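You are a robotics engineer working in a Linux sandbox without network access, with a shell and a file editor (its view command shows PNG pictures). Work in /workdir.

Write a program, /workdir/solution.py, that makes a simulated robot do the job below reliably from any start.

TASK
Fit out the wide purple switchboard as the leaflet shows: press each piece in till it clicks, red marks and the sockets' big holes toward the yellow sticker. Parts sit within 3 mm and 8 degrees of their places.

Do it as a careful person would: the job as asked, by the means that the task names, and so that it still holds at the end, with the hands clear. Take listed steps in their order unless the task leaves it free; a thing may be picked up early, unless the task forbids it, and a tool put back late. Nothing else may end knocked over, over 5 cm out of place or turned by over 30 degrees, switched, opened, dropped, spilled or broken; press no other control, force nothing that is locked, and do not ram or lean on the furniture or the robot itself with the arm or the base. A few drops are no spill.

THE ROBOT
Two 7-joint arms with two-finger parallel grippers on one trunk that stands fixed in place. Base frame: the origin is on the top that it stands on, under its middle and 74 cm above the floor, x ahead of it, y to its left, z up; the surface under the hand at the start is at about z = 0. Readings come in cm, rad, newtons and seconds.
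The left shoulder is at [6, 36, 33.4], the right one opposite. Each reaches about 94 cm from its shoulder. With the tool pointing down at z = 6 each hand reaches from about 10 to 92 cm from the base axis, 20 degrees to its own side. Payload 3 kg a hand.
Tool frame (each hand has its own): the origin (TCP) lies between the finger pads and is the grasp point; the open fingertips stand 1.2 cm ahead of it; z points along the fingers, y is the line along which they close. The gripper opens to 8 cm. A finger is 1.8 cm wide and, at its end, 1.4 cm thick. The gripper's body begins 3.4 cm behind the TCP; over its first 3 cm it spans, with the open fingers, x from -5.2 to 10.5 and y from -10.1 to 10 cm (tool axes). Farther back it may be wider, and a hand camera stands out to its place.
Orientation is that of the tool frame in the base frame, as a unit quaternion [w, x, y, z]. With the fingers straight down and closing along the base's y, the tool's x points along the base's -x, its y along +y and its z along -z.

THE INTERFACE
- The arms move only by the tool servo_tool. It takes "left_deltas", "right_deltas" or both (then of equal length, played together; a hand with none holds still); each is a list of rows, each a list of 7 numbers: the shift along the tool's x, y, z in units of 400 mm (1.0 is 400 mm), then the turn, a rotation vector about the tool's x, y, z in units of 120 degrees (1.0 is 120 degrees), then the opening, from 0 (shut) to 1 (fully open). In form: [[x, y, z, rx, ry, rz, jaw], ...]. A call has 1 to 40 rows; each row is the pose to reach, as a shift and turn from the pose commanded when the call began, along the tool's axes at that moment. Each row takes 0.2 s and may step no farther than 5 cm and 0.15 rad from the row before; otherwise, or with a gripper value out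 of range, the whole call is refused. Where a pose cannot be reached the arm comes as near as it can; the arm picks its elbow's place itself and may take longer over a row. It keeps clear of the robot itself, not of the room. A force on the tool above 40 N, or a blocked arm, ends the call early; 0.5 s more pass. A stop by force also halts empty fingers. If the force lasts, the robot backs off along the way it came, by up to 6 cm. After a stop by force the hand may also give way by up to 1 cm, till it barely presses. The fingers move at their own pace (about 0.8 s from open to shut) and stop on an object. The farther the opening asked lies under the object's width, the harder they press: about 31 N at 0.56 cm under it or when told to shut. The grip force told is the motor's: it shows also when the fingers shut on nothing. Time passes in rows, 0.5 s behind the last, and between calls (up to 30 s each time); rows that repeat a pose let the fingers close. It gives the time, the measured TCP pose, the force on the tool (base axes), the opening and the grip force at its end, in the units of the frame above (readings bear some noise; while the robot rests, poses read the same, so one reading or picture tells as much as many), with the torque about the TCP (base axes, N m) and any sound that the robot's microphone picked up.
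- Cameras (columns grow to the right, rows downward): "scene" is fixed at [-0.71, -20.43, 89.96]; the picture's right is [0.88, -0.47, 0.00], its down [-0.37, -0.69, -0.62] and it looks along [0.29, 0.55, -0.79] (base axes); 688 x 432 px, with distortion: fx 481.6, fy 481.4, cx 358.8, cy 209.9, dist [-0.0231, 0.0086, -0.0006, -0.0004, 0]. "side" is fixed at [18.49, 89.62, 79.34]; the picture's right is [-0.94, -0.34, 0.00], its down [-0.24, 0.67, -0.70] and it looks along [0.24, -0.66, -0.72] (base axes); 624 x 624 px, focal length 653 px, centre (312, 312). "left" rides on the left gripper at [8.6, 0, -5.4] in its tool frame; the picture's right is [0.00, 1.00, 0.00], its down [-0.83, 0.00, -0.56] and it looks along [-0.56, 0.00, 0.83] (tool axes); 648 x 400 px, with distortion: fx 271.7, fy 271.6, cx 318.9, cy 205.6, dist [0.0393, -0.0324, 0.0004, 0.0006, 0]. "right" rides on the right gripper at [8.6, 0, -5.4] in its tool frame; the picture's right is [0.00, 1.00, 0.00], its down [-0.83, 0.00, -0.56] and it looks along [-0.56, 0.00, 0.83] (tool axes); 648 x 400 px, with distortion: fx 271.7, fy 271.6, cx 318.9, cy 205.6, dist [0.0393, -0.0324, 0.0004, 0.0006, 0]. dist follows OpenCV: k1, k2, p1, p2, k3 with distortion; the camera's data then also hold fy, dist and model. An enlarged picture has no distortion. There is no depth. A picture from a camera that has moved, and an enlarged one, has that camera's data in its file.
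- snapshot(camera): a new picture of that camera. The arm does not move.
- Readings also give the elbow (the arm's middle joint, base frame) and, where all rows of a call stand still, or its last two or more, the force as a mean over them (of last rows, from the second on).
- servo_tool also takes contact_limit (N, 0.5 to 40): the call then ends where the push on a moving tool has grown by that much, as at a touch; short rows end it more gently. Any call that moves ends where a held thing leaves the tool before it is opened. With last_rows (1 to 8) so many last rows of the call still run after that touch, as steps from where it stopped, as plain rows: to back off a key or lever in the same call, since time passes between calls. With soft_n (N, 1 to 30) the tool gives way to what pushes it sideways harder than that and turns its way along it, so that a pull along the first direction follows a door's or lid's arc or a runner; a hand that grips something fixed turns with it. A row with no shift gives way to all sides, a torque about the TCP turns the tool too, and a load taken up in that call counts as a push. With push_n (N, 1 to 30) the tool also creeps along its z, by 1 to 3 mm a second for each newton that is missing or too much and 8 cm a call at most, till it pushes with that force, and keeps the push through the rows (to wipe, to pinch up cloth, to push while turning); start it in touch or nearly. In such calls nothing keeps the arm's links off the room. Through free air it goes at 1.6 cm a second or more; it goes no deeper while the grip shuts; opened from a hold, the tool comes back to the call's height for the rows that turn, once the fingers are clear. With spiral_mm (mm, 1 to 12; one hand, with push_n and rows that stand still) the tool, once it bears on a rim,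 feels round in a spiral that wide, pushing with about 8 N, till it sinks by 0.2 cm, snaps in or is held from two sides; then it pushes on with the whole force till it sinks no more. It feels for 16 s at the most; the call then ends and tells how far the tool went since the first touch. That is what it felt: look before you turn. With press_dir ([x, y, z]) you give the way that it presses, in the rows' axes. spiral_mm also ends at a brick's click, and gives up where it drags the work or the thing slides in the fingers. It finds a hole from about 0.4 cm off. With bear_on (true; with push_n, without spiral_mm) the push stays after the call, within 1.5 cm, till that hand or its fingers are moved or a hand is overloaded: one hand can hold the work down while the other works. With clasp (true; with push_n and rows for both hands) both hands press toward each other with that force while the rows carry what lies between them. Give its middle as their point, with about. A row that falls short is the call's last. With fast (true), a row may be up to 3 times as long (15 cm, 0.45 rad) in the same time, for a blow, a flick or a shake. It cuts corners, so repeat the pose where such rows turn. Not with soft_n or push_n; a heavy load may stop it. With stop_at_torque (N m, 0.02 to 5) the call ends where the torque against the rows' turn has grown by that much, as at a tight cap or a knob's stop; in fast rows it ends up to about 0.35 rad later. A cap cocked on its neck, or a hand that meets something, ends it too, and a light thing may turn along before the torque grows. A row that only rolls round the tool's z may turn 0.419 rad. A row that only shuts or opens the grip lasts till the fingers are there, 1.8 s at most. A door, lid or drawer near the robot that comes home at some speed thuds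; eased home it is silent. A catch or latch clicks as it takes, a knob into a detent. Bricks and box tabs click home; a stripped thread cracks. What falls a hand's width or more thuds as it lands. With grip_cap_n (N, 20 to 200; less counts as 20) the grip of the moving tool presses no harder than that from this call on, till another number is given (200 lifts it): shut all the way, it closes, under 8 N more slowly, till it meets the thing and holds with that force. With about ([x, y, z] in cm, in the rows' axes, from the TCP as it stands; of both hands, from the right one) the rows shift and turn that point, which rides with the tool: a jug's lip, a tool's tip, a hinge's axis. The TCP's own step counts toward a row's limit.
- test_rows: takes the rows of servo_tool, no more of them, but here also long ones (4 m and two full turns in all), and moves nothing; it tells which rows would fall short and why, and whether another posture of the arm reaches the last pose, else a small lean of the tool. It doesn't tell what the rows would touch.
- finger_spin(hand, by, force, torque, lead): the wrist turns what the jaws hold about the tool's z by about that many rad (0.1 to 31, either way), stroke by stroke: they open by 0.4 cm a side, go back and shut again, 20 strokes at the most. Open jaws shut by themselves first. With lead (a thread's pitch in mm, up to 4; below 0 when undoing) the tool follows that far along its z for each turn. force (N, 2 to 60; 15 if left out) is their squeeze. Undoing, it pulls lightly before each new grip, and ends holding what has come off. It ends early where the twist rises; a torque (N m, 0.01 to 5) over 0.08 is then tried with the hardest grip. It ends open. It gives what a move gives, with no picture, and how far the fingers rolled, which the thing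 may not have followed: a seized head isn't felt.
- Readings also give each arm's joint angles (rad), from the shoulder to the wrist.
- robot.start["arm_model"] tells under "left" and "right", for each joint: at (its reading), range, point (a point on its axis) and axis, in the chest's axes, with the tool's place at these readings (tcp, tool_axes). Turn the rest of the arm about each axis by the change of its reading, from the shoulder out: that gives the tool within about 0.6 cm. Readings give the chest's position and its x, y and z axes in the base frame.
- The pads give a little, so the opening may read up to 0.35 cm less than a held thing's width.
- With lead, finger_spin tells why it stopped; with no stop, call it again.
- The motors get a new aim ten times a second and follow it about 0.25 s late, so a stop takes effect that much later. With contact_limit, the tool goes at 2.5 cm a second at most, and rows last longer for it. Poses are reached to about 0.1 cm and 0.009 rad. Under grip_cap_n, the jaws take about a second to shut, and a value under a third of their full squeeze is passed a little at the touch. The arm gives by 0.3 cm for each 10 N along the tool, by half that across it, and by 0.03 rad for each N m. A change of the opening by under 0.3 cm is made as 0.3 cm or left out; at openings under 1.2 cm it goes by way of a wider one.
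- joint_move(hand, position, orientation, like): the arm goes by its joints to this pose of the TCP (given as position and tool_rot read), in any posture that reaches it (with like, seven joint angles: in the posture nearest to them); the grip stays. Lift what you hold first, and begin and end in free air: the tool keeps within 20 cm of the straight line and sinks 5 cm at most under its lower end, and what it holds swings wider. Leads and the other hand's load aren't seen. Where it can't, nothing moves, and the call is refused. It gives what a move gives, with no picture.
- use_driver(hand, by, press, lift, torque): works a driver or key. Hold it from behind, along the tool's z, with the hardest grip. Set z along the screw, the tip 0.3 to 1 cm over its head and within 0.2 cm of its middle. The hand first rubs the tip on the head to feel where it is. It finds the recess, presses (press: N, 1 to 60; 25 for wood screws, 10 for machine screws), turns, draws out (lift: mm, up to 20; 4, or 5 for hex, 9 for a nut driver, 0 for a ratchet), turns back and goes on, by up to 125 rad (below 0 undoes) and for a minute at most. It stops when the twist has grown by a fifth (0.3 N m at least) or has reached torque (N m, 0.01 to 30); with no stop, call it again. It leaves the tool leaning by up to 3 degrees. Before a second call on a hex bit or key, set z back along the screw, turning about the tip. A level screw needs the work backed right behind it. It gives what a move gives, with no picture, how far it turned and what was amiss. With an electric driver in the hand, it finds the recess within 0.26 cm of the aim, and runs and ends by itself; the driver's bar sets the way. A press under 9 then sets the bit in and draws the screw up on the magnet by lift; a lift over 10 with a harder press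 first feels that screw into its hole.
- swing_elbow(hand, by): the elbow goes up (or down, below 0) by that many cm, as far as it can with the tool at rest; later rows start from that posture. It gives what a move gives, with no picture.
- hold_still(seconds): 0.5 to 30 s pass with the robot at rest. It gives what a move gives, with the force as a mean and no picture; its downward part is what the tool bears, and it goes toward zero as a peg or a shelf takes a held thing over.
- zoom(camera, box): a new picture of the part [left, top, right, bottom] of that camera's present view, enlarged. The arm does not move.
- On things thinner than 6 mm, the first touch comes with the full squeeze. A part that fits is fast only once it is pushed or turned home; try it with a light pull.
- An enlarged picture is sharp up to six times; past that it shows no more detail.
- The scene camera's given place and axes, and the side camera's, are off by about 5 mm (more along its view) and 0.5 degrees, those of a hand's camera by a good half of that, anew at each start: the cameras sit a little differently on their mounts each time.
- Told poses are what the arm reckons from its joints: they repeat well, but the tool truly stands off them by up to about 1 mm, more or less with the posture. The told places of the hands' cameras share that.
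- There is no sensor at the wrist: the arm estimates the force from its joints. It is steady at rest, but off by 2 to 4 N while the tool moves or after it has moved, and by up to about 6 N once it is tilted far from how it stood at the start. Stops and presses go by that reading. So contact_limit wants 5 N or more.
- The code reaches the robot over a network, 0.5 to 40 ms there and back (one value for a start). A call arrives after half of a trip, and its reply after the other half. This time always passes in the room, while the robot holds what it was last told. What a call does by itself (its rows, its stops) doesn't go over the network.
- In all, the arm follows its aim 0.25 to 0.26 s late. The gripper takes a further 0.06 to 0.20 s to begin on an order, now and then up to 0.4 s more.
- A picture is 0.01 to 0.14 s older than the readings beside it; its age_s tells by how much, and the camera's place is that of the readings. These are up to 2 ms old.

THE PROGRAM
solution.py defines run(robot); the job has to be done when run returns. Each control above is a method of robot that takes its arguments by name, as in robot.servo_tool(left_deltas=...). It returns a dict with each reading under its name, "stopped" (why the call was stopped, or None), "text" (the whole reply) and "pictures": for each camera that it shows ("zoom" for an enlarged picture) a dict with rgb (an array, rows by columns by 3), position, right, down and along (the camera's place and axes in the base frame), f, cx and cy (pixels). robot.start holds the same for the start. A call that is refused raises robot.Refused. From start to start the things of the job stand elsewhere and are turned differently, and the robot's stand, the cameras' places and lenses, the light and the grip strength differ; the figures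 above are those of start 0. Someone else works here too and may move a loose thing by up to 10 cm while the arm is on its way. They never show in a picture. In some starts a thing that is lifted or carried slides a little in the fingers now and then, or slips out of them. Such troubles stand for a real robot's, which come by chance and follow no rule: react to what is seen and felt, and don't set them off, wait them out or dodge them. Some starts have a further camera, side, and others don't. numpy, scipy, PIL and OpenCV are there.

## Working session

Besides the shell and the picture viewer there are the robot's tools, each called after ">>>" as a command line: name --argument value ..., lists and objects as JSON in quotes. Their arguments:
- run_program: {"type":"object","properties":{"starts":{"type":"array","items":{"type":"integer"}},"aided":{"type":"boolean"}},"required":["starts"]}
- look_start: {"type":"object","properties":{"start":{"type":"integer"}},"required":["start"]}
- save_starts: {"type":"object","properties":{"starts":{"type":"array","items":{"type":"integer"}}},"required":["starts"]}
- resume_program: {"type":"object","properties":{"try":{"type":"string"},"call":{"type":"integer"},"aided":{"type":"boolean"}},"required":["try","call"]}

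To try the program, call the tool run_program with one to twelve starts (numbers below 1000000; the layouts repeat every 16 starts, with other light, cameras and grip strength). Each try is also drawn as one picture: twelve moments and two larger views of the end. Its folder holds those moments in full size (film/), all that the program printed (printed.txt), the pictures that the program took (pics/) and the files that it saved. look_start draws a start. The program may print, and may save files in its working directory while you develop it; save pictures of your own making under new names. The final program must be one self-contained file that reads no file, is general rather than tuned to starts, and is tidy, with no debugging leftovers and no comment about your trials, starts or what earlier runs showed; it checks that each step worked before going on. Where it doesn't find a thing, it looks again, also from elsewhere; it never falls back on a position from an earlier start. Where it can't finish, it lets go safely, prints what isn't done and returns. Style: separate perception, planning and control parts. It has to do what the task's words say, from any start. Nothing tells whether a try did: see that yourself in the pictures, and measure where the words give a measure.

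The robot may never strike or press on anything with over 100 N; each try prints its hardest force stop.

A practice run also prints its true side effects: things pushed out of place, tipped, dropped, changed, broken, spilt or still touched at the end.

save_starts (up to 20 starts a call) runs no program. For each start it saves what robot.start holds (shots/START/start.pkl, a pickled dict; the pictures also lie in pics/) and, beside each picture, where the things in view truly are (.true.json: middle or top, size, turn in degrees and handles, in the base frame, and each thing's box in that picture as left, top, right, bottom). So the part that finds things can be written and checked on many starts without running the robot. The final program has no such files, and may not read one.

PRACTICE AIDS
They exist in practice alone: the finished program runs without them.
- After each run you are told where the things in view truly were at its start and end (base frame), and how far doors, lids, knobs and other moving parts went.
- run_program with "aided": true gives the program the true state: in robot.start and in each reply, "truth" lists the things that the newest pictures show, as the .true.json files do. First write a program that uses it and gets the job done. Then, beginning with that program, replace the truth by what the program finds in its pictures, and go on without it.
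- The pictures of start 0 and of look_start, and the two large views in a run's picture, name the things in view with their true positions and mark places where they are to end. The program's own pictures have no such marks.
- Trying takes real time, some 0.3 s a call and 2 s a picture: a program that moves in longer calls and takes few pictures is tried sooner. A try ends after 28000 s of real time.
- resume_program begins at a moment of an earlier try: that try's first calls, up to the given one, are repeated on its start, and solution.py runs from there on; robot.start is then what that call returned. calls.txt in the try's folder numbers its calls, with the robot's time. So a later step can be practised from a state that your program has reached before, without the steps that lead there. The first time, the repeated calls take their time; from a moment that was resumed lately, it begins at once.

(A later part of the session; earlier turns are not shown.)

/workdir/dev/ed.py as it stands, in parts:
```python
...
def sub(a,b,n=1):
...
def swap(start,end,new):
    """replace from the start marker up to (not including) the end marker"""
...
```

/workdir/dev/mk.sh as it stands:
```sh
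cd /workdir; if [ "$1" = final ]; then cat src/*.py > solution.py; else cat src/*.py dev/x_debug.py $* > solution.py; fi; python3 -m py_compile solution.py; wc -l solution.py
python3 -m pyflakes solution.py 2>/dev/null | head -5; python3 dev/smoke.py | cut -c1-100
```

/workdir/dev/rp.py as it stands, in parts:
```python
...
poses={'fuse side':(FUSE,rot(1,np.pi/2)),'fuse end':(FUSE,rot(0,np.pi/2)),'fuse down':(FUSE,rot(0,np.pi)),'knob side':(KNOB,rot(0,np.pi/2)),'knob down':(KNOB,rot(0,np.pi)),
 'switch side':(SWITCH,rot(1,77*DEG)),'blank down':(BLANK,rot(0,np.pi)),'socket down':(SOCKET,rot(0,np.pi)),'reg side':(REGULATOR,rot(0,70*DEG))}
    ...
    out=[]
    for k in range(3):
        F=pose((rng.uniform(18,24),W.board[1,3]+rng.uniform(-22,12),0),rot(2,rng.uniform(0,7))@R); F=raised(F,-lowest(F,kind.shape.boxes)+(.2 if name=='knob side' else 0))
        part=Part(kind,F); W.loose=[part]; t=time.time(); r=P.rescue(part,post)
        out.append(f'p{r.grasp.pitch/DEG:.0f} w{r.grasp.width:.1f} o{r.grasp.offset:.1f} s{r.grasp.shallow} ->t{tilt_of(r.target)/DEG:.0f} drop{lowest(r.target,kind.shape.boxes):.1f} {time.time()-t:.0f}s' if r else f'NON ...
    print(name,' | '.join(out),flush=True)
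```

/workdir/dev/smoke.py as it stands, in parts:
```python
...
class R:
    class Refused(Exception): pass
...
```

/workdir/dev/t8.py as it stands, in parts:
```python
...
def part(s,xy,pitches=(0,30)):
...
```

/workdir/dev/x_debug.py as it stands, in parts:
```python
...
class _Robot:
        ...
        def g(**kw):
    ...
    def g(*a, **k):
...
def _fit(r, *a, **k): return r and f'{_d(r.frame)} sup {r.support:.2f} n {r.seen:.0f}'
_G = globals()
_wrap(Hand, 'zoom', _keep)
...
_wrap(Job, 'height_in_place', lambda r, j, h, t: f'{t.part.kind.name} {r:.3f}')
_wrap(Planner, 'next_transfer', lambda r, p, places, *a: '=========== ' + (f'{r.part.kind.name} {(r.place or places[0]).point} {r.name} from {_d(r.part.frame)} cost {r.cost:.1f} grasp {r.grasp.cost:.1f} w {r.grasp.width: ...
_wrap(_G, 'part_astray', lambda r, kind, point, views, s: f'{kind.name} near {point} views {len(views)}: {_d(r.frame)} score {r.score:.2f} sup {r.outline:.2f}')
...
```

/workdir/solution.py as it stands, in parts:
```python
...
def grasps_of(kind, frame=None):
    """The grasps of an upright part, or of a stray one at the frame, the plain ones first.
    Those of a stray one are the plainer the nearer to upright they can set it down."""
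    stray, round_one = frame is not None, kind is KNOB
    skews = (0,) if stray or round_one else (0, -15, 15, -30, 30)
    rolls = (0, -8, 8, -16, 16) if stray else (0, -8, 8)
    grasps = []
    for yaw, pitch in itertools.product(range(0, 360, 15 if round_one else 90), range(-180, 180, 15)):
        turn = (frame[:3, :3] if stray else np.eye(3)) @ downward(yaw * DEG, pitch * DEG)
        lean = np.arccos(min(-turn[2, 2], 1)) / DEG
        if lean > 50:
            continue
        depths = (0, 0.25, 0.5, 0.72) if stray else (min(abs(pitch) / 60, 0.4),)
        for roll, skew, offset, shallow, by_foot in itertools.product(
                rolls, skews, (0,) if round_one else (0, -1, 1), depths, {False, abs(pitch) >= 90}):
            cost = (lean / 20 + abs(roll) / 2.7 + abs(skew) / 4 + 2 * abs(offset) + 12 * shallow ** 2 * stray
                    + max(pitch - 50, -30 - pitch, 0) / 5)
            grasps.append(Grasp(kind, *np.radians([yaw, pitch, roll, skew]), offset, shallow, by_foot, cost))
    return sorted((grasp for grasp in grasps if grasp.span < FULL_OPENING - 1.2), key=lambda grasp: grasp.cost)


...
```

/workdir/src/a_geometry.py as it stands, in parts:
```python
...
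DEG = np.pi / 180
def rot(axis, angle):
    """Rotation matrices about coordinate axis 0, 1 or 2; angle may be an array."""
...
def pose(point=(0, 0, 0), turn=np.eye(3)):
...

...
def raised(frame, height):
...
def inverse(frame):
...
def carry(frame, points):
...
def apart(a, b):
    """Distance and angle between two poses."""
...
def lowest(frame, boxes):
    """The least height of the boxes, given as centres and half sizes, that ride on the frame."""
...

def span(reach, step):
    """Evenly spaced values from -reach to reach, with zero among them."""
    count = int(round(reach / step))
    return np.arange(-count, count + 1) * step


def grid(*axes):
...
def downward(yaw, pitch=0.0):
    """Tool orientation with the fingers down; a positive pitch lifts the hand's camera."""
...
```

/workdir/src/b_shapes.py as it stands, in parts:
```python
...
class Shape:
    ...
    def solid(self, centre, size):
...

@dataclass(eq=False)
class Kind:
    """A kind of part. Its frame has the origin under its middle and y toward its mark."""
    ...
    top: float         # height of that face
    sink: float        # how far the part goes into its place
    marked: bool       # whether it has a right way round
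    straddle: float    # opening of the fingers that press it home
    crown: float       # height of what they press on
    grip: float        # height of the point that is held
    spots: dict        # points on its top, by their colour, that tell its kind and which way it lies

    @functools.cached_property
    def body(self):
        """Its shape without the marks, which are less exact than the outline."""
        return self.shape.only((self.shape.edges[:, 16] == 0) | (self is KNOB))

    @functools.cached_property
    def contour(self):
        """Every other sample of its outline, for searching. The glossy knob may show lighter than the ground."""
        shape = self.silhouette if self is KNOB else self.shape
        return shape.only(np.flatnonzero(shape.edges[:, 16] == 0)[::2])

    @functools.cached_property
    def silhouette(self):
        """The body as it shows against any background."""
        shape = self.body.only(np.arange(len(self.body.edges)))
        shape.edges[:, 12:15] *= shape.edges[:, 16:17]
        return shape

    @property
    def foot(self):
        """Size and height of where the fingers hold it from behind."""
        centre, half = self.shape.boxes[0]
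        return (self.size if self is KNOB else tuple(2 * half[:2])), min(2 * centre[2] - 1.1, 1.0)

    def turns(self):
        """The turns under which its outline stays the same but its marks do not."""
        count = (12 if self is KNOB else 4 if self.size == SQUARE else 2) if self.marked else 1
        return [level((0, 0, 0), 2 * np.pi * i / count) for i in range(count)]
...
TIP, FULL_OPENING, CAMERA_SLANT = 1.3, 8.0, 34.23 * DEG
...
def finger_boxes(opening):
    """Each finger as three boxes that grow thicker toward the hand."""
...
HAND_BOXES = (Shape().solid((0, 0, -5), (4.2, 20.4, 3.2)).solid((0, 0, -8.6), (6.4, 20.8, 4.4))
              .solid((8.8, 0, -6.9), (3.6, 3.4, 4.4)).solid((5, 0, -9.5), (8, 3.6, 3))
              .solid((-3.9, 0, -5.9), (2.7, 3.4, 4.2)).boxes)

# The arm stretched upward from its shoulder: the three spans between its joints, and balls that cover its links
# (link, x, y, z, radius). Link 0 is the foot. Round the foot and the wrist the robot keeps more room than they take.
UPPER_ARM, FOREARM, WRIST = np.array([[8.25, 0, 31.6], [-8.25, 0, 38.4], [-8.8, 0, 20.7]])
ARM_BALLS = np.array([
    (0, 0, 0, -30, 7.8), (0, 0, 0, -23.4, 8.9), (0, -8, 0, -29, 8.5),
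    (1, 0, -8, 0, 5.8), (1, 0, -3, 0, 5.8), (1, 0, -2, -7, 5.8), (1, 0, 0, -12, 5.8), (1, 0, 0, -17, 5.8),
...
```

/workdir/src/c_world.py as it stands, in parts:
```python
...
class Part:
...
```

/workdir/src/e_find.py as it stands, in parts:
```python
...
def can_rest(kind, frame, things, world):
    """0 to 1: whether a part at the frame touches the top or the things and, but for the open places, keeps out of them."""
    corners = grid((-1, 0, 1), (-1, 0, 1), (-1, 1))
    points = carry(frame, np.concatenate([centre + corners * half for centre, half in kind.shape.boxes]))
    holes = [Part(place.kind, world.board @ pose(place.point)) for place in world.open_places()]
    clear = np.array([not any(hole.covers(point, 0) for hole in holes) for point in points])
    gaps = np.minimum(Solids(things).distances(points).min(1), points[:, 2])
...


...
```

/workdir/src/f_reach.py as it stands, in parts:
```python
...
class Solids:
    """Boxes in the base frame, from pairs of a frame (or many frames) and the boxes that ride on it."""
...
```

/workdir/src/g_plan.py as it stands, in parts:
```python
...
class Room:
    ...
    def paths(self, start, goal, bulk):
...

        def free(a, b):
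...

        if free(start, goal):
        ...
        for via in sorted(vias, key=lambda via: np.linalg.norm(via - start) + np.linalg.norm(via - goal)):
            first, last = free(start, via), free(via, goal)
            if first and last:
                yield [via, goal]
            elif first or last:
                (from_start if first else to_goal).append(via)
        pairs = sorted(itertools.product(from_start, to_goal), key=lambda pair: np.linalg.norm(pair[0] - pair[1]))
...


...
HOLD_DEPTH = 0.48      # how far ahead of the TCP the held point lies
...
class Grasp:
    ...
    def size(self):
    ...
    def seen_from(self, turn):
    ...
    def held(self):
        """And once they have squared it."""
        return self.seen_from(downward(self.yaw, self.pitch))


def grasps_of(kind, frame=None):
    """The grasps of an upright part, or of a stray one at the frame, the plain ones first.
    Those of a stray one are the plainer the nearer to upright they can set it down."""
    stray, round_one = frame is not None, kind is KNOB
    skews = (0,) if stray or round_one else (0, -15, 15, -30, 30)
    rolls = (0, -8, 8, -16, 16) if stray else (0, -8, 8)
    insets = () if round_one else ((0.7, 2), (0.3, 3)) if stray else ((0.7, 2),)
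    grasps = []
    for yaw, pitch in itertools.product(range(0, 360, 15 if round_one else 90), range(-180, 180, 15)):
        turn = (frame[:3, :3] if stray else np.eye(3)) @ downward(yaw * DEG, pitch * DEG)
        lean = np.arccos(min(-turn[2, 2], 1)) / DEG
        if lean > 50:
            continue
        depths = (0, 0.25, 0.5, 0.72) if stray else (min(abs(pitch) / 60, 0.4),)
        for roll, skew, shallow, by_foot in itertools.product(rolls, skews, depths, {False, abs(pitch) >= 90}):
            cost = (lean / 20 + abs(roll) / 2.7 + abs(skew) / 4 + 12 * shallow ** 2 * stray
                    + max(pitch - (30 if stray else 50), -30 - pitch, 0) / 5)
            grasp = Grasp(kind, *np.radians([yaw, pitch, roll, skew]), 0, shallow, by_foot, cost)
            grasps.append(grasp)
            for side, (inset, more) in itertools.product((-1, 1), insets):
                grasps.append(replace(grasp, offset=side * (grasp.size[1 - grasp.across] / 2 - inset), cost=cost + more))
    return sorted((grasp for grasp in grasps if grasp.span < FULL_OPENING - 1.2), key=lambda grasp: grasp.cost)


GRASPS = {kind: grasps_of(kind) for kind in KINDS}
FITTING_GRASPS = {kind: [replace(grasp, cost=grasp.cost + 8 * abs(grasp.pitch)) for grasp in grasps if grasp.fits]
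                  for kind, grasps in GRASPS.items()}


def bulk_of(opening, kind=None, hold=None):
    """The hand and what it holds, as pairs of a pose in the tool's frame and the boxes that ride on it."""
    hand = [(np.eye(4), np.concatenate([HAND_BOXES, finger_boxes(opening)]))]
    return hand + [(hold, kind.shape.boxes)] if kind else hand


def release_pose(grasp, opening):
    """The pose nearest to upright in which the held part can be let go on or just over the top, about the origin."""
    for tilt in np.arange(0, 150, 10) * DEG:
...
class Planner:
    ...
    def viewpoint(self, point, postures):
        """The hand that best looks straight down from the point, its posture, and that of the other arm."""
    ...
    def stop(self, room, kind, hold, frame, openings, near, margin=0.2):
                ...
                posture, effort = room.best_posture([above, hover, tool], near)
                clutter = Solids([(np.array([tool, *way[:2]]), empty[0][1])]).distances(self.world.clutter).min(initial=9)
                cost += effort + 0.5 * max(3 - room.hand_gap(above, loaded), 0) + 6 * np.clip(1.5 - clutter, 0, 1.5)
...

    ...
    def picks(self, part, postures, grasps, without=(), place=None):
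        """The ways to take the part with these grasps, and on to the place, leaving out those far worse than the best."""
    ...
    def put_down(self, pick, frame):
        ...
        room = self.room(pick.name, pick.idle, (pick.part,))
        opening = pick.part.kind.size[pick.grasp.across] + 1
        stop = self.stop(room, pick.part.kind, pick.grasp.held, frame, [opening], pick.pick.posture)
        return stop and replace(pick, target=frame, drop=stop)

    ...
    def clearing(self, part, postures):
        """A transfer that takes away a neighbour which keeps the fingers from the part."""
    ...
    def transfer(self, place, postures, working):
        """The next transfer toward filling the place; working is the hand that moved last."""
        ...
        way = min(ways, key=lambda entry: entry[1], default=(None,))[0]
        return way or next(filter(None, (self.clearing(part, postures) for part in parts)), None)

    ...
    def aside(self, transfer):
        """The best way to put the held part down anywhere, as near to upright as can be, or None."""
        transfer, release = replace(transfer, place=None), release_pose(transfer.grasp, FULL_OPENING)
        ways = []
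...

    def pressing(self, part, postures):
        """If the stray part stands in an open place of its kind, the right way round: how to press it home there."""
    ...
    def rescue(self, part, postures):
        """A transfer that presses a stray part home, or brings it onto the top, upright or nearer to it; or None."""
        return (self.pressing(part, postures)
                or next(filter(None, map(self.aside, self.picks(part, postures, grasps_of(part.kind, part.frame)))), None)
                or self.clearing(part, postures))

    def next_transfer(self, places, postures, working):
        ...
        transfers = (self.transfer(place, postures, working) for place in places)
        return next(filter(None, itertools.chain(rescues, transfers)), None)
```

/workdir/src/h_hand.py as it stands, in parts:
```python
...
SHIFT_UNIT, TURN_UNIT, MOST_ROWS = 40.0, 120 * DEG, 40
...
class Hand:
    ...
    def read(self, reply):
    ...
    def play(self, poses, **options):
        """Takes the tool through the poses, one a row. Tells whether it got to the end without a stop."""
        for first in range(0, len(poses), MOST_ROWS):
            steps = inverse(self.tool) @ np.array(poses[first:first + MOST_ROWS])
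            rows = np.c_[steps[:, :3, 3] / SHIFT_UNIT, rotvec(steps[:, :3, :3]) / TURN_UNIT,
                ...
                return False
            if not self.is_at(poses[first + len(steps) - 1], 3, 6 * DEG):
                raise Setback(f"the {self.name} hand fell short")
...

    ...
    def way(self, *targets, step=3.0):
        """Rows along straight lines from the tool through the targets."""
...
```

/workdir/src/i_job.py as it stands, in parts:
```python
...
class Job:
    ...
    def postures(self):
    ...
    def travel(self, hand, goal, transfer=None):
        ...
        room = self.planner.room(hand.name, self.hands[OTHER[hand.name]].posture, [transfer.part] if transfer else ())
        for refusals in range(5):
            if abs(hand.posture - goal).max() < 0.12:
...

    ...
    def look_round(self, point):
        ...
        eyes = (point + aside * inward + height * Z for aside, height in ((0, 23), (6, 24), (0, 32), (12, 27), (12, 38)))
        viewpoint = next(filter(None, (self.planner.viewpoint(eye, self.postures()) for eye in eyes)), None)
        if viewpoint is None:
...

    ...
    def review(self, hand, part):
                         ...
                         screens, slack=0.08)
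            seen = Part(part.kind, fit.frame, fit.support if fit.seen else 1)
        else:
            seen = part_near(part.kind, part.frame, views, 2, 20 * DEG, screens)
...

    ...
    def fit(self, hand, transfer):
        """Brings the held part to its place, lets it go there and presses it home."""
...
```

```bash
cd /workdir/dev; python3 - <<'E'
from ed import *
sub('max(pitch - (30 if stray else 50), -30 - pitch, 0) / 5','max(pitch - 50, -30 - pitch, 0) / 5')
sub('''        return self.seen_from(downward(self.yaw, self.pitch))

''','''        return self.seen_from(downward(self.yaw, self.pitch))

    @property
    def parting(self):
        """The opening that lets the part go free."""
        return self.kind.size[self.across] + 1

    def release(self):
        """The pose nearest to upright in which the part can be let go on or just over the top, about the origin."""
        for tilt in np.arange(0, 150, 10) * DEG:
            frame = pose(turn=rot(2, self.yaw) @ rot(1, -np.sign(self.pitch) * tilt) @ rot(2, -self.yaw))
            frame = raised(frame, -lowest(frame, self.kind.shape.boxes))
            drop = max(0.3 - lowest(frame @ inverse(self.held), hand_boxes(FULL_OPENING)), 0)
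            if drop <= 0.3 + 0.8 * tilt:
                break
        return raised(frame, drop)


class Pinch:
    """A hold on a stray part by whatever faces the fingers meet. It only serves to move the part as it lies."""
    width = 1.2

    def __init__(self, part, turn, lift):
        corners = carry(part.frame, part.kind.corners)
        across = (corners - part.middle) @ turn[:, 1]
        point = part.middle + lift * Z + (across.min() + across.max()) / 2 * turn[:, 1]
        self.hold = self.held = inverse(pose(point, turn) @ pose(-Z * HOLD_DEPTH)) @ part.frame
        self.span = np.ptp(across)
        self.parting = self.span + 1
        self.cost = self.span + 3 * lift + 3 * np.arccos(min(-turn[2, 2], 1))
        self.lying = pose((0.3 - corners[:, 2].min()) * Z - point * (1, 1, 0)) @ part.frame

    def release(self):
        return self.lying


def pinches_of(part):
    pinches = [Pinch(part, downward(yaw * DEG, pitch * DEG), lift)
               for yaw, pitch, lift in itertools.product(range(0, 360, 15), range(-30, 46, 15), (0, 0.4, 0.8))]
    return sorted((pinch for pinch in pinches if pinch.span < FULL_OPENING - 0.8), key=lambda pinch: pinch.cost)

''')
swap('def bulk_of(opening, kind=None, hold=None):','@dataclass\nclass Stop:','''def bulk_of(opening, kind=None, hold=None):
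    """The hand and what it holds, as pairs of a pose in the tool's frame and the boxes that ride on it."""
    hand = [(np.eye(4), hand_boxes(opening))]
    return hand + [(hold, kind.shape.boxes)] if kind else hand


''')
sub('''              .solid((-3.9, 0, -5.9), (2.7, 3.4, 4.2)).boxes)
''','''              .solid((-3.9, 0, -5.9), (2.7, 3.4, 4.2)).boxes)


def hand_boxes(opening):
    return np.concatenate([HAND_BOXES, finger_boxes(opening)])

''')
sub('Solids([(np.array([tool, *way[:2]]), empty[0][1])])','Solids([([tool, *way[:2]], hand_boxes(opening))])')
sub('''        opening = pick.part.kind.size[pick.grasp.across] + 1
        stop = self.stop(room, pick.part.kind, pick.grasp.held, frame, [opening], pick.pick.posture)''','''        stop = self.stop(room, pick.part.kind, pick.grasp.held, frame, [pick.grasp.parting], pick.pick.posture)''')
sub('release_pose(transfer.grasp, FULL_OPENING)','transfer.grasp.release()')
sub('''        return (self.pressing(part, postures)
                or next(filter(None, map(self.aside, self.picks(part, postures, grasps_of(part.kind, part.frame)))), None)
                or self.clearing(part, postures))''','''        picks = (pick for grasps in (grasps_of(part.kind, part.frame), pinches_of(part))
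                 for pick in self.picks(part, postures, grasps))
        return self.pressing(part, postures) or first(map(self.aside, picks)) or self.clearing(part, postures)''')
sub('''def span(reach, step):''','''def first(candidates):
    """The first of the candidates that is not None, or None."""
    return next(filter(None, candidates), None)


def span(reach, step):''')
sub('next(filter(None, (self.clearing(part, postures) for part in parts)), None)','first(self.clearing(part, postures) for part in parts)')
sub('next(filter(None, itertools.chain(rescues, transfers)), None)','first(itertools.chain(rescues, transfers))')
sub('next(filter(None, (self.planner.viewpoint(eye, self.postures()) for eye in eyes)), None)','first(self.planner.viewpoint(eye, self.postures()) for eye in eyes)')
sub('''            first, last = free(start, via), free(via, goal)
            if first and last:
                yield [via, goal]
            elif first or last:
                (from_start if first else to_goal).append(via)''','''            there, onward = free(start, via), free(via, goal)
            if there and onward:
                yield [via, goal]
            elif there or onward:
                (from_start if there else to_goal).append(via)''')
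sub('''        for first in range(0, len(poses), MOST_ROWS):
            steps = inverse(self.tool) @ np.array(poses[first:first + MOST_ROWS])''','''        for done in range(0, len(poses), MOST_ROWS):
            steps = inverse(self.tool) @ np.array(poses[done:done + MOST_ROWS])''')
sub('poses[first + len(steps) - 1]','poses[done + len(steps) - 1]')
sub('''    @property
    def foot(self):''','''    @functools.cached_property
    def corners(self):
        """Points round the upper and lower faces of its boxes."""
        rim = grid((-1, 0, 1), (-1, 0, 1), (-1, 1))
        return np.concatenate([centre + rim * half for centre, half in self.shape.boxes])

    @property
    def foot(self):''')
sub('''    corners = grid((-1, 0, 1), (-1, 0, 1), (-1, 1))
    points = carry(frame, np.concatenate([centre + corners * half for centre, half in kind.shape.boxes]))
''','''    points = carry(frame, kind.corners)
''')
sub('''            seen = Part(part.kind, fit.frame, fit.support if fit.seen else 1)
''','''            moved = apart(fit.frame, part.frame)[0] > 0.3
            seen = Part(part.kind, fit.frame if moved else part.frame, fit.support if fit.seen else 1)
''')
# debug helpers
s=open('x_debug.py').read()
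s=s.replace("w {r.grasp.width:.1f} p{r.grasp.pitch/DEG:.0f} r{r.grasp.roll/DEG:.0f} sh{r.grasp.shallow} '","{_gr(r.grasp)} '")
s=s.replace("_G = globals()","def _gr(g): return f'PINCH {g.span:.1f}' if isinstance(g, Pinch) else f'w {g.width:.1f} p{g.pitch/DEG:.0f} r{g.roll/DEG:.0f} o{g.offset:.1f} sh{g.shallow}'\n_G = globals()")
s+='''_search = Job.search
def _capped(self):
    if _time.time() - _T0 > 2700: raise self.robot.Refused('test time is up')
    _search(self)
Job.search = _capped
'''
open('x_debug.py','w').write(s)
s=open('rp.py').read()
s=s.replace("f'p{r.grasp.pitch/DEG:.0f} w{r.grasp.width:.1f} o{r.grasp.offset:.1f} s{r.grasp.shallow} ->t","('PINCH' if isinstance(r.grasp,Pinch) else f'p{r.grasp.pitch/DEG:.0f} w{r.grasp.width:.1f}')+f'->t").replace("range(3)","range(5)")
s=s.replace("F=pose((rng.uniform(18,24),W.board[1,3]+rng.uniform(-22,12),0),rot(2,rng.uniform(0,7))@R); F=raised(F,-lowest(F,kind.shape.boxes)+(.2 if name=='knob side' else 0))",
"F=pose(turn=rot(2,rng.uniform(0,7))@R); F=raised(F,-lowest(F,kind.shape.boxes)+(.2 if name=='knob side' else 0))\n        F=pose((rng.uniform(-9,9),-8.1-rng.uniform(0,.8)-carry(F,kind.corners)[:,1].max(),0) if k<3 else (rng.uniform(20,25),rng.uniform(-12,0),0))@F; F=raised(W.board,-5)@F")
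open('rp.py','w').write(s)
E
export OMP_NUM_THREADS=1; (timeout 560 python3 rp.py 1 > /tmp/o0.txt 2>&1 &  timeout 560 python3 rp.py 5 > /tmp/o1.txt 2>&1; wait); cat /tmp/o0.txt /tmp/o1.txt
```

```text
fuse side PINCH->t90 drop0.3 2s | PINCH->t90 drop0.3 2s | PINCH->t90 drop0.3 2s | p60 w3.6->t10 drop0.0 0s | p90 w2.6->t50 drop0.7 0s
fuse end p90 w1.2->t40 drop0.6 0s | PINCH->t90 drop0.3 2s | p120 w1.2->t60 drop1.1 2s | p75 w1.8->t20 drop0.0 0s | p60 w1.8->t10 drop0.0 0s
fuse down p165 w1.2->t100 drop1.0 0s | p150 w1.2->t90 drop0.7 1s | p165 w1.2->t100 drop1.0 0s | p150 w2.6->t100 drop0.3 0s | p150 w2.6->t100 drop0.3 0s
knob side p120 w2.6->t70 drop0.0 2s | PINCH->t90 drop0.3 2s | PINCH->t90 drop0.3 2s | p60 w2.6->t10 drop0.0 0s | p90 w2.6->t40 drop0.2 0s
knob down p165 w2.6->t100 drop1.6 1s | p165 w2.6->t100 drop1.6 1s | p165 w2.6->t100 drop1.6 1s | p150 w2.6->t90 drop1.1 1s | p150 w2.6->t90 drop0.9 1s
switch side p90 w3.6->t40 drop0.0 1s | PINCH->t77 drop0.3 2s | p90 w3.6->t40 drop0.5 0s | p45 w5.8->t0 drop0.0 0s | p45 w5.8->t0 drop0.0 0s
blank down p165 w3.6->t100 drop1.7 1s | p165 w2.2->t90 drop1.4 0s | p165 w2.2->t90 drop1.3 1s | p150 w2.2->t80 drop1.1 0s | p150 w3.6->t90 drop1.4 0s
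socket down p150 w3.8->t80 drop1.0 2s | p165 w3.8->t90 drop0.3 1s | p165 w3.8->t100 drop0.3 0s | p150 w3.8->t80 drop1.3 0s | p150 w3.8->t80 drop1.2 0s
reg side p90 w3.8->t40 drop0.0 0s | p60 w5.6->t10 drop0.0 0s | p45 w5.6->t0 drop0.0 0s | p45 w5.6->t0 drop0.0 0s | p60 w5.6->t10 drop0.0 0s
fuse side PINCH->t90 drop0.3 2s | p90 w2.6->t40 drop0.7 0s | PINCH->t90 drop0.3 2s | p60 w3.6->t10 drop0.0 0s | p90 w2.6->t50 drop0.7 0s
fuse end p75 w1.8->t20 drop0.0 0s | PINCH->t90 drop0.3 2s | PINCH->t90 drop0.3 2s | p60 w1.8->t10 drop0.0 0s | p75 w1.8->t20 drop0.0 0s
fuse down p165 w2.6->t100 drop1.6 1s | p165 w1.2->t100 drop1.0 0s | p-165 w1.2->t120 drop0.5 2s | p150 w1.2->t90 drop0.9 0s | p150 w1.2->t90 drop0.9 0s
knob side p135 w2.6->t80 drop0.3 2s | p75 w2.6->t20 drop0.3 0s | p75 w2.6->t20 drop0.4 0s | p60 w2.6->t10 drop0.0 0s | p60 w2.6->t10 drop0.0 0s
knob down p165 w2.6->t110 drop0.6 1s | p165 w2.6->t100 drop1.6 1s | p165 w2.6->t100 drop1.6 1s | p150 w2.6->t90 drop0.9 1s | p150 w2.6->t90 drop1.4 1s
switch side p90 w3.6->t40 drop0.0 1s | PINCH->t77 drop0.3 2s | PINCH->t77 drop0.3 2s | p45 w5.8->t0 drop0.0 0s | p75 w5.8->t20 drop0.3 0s
blank down p165 w3.6->t100 drop1.7 0s | p150 w3.6->t90 drop0.6 1s | p-165 w2.2->t120 drop0.9 1s | p150 w3.6->t90 drop1.4 0s | p150 w3.6->t90 drop1.4 0s
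socket down p165 w3.8->t100 drop0.3 0s | p165 w3.8->t100 drop0.3 1s | p165 w3.8->t100 drop1.4 1s | p150 w3.8->t80 drop1.3 0s | p150 w3.8->t80 drop1.2 0s
reg side p60 w5.6->t10 drop0.0 0s | p60 w5.6->t10 drop0.0 0s | p60 w5.6->t10 drop0.0 0s | p60 w5.6->t10 drop0.0 1s | p45 w5.6->t0 drop0.0 0s
```

```bash
cd /workdir; ls; ls src dev; wc -l src/*.py; cat dev/mk.sh; cat dev/x_drop2.py; ls runs | tail -20
```

```text
__pycache__
dev
pics
runs
shots
show.py
solution.py
src
start0
dev:
base.py
cal.py
dd.py
ed.py
geo1.py
j1.py
j2.py
j3.py
j4.py
j5.py
j6.py
j7.py
k1.py
k2.py
k3.py
kin.py
kn.py
lib.py
mk.sh
mont.py
mount0.pkl
mount1.pkl
ob.py
ob2.py
ob3.py
ob4.py
plan16.sh
rp.py
rs.sh
s1.py
sa.py
sel.sh
sg.py
smoke.py
st.py
t1.py
t10.py
t11.py
t12.py
t13.py
t14.py
t15.py
t16.py
t17.py
t18.py
t19.py
t2.py
t20.py
t21.py
t22.py
t23.py
t24.py
t25.py
t26.py
t27.py
t28.py
t29.py
t3.py
t4.py
t5.py
t6.py
t7.py
t8.py
t9.py
truth.py
x_clear.py
x_debug.py
x_drop.py
x_drop2.py
x_slide.py
x_survey.py
xbase.py

src:
a_geometry.py
b_shapes.py
c_world.py
d_edges.py
e_find.py
f_reach.py
g_plan.py
h_hand.py
i_job.py
   112 src/a_geometry.py
   314 src/b_shapes.py
    58 src/c_world.py
   190 src/d_edges.py
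   447 src/e_find.py
    98 src/f_reach.py
   470 src/g_plan.py
   147 src/h_hand.py
   433 src/i_job.py
  2269 total
cd /workdir; if [ "$1" = final ]; then cat src/*.py > solution.py; else cat src/*.py dev/x_debug.py $* > solution.py; fi; python3 -m py_compile solution.py; wc -l solution.py
python3 -m pyflakes solution.py 2>/dev/null | head -5; python3 dev/smoke.py | cut -c1-100

_R={'rng':None,'n':0,'mode':None}
_DROPS=7
def _let_go(job,hand,move):
    _R['n']+=1; mode=_R['mode']; _R['mode']=None
    hand.jaw=min(hand.opening+.8,8)
    try: hand.play(hand.way(move,step=2))
    except Setback: pass
    hand.read(job.robot.hold_still(seconds=2)); _log('DELIBERATE',mode,_d(hand.tool))
    raise Slipped('test drop')
_take=Job.take; _travel=Job.travel; _come=Job.come_in
def _take2(self,hand,tr):
    if _R['rng'] is None: _R['rng']=np.random.default_rng(int(self.robot.start['right_position'][0]*100)+int(self.robot.start['pictures']['scene']['f']*100))
    g=_R['rng']; _R['mode']=None
    _take(self,hand,tr)
    p=.75 if tr.part.kind in (KNOB,FUSE,REGULATOR) else .3
    if not tr.part.stray and g.random()<p and (_R['n']<_DROPS-2 or tr.part.kind in (KNOB,FUSE) and _R['n']<_DROPS):
        _R['mode']=g.choice(['lift','mid','above','low'])
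        if _R['mode']=='lift': _let_go(self,hand,pose(g.normal(size=3)*(2,2,.5))@hand.tool@pose(turn=turned(g.normal(size=3)*.15)))
def _travel2(self,hand,goal,transfer=None):
    g=_R['rng']
    if transfer and _R['mode']=='mid':
        mid=hand.posture+g.uniform(.3,.8)*(goal-hand.posture); ch=self.planner.chains[hand.name]
        try: _travel(self,hand,mid,transfer)
        except Slipped: raise
        except Setback: pass
        d=unit((ch.forward(goal)[0][0][:3,3]-hand.tool[:3,3])*(1,1,0))
        _let_go(self,hand,pose(6*d)@hand.tool@pose(turn=turned(g.normal(size=3)*.15)))
    _travel(self,hand,goal,transfer)
    if transfer and _R['mode']=='above': _let_go(self,hand,pose(g.normal(size=3)*(1.5,1.5,0))@hand.tool@pose(turn=turned(g.normal(size=3)*.1)))
def _come2(self,hand,stop,end,limit=GENTLE):
    if _R['mode']=='low' and hand.holds():
        hand.way_out=[stop.hover,stop.above]; hand.move(stop.hover); _let_go(self,hand,pose(_R['rng'].normal(size=3)*(.3,.3,0)-Z*.5)@hand.tool)
    return _come(self,hand,stop,end,limit)
Job.take=_take2; Job.travel=_travel2; Job.come_in=_come2
025_start4
025_start9
026_start12
026_start15
026_start2
026_start5
027_start2
027_start4
027_start5
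027_start9
028_start0
028_start12
028_start6
028_start7
029_start1
029_start10
029_start11
029_start13
029_start3
029_start8
```

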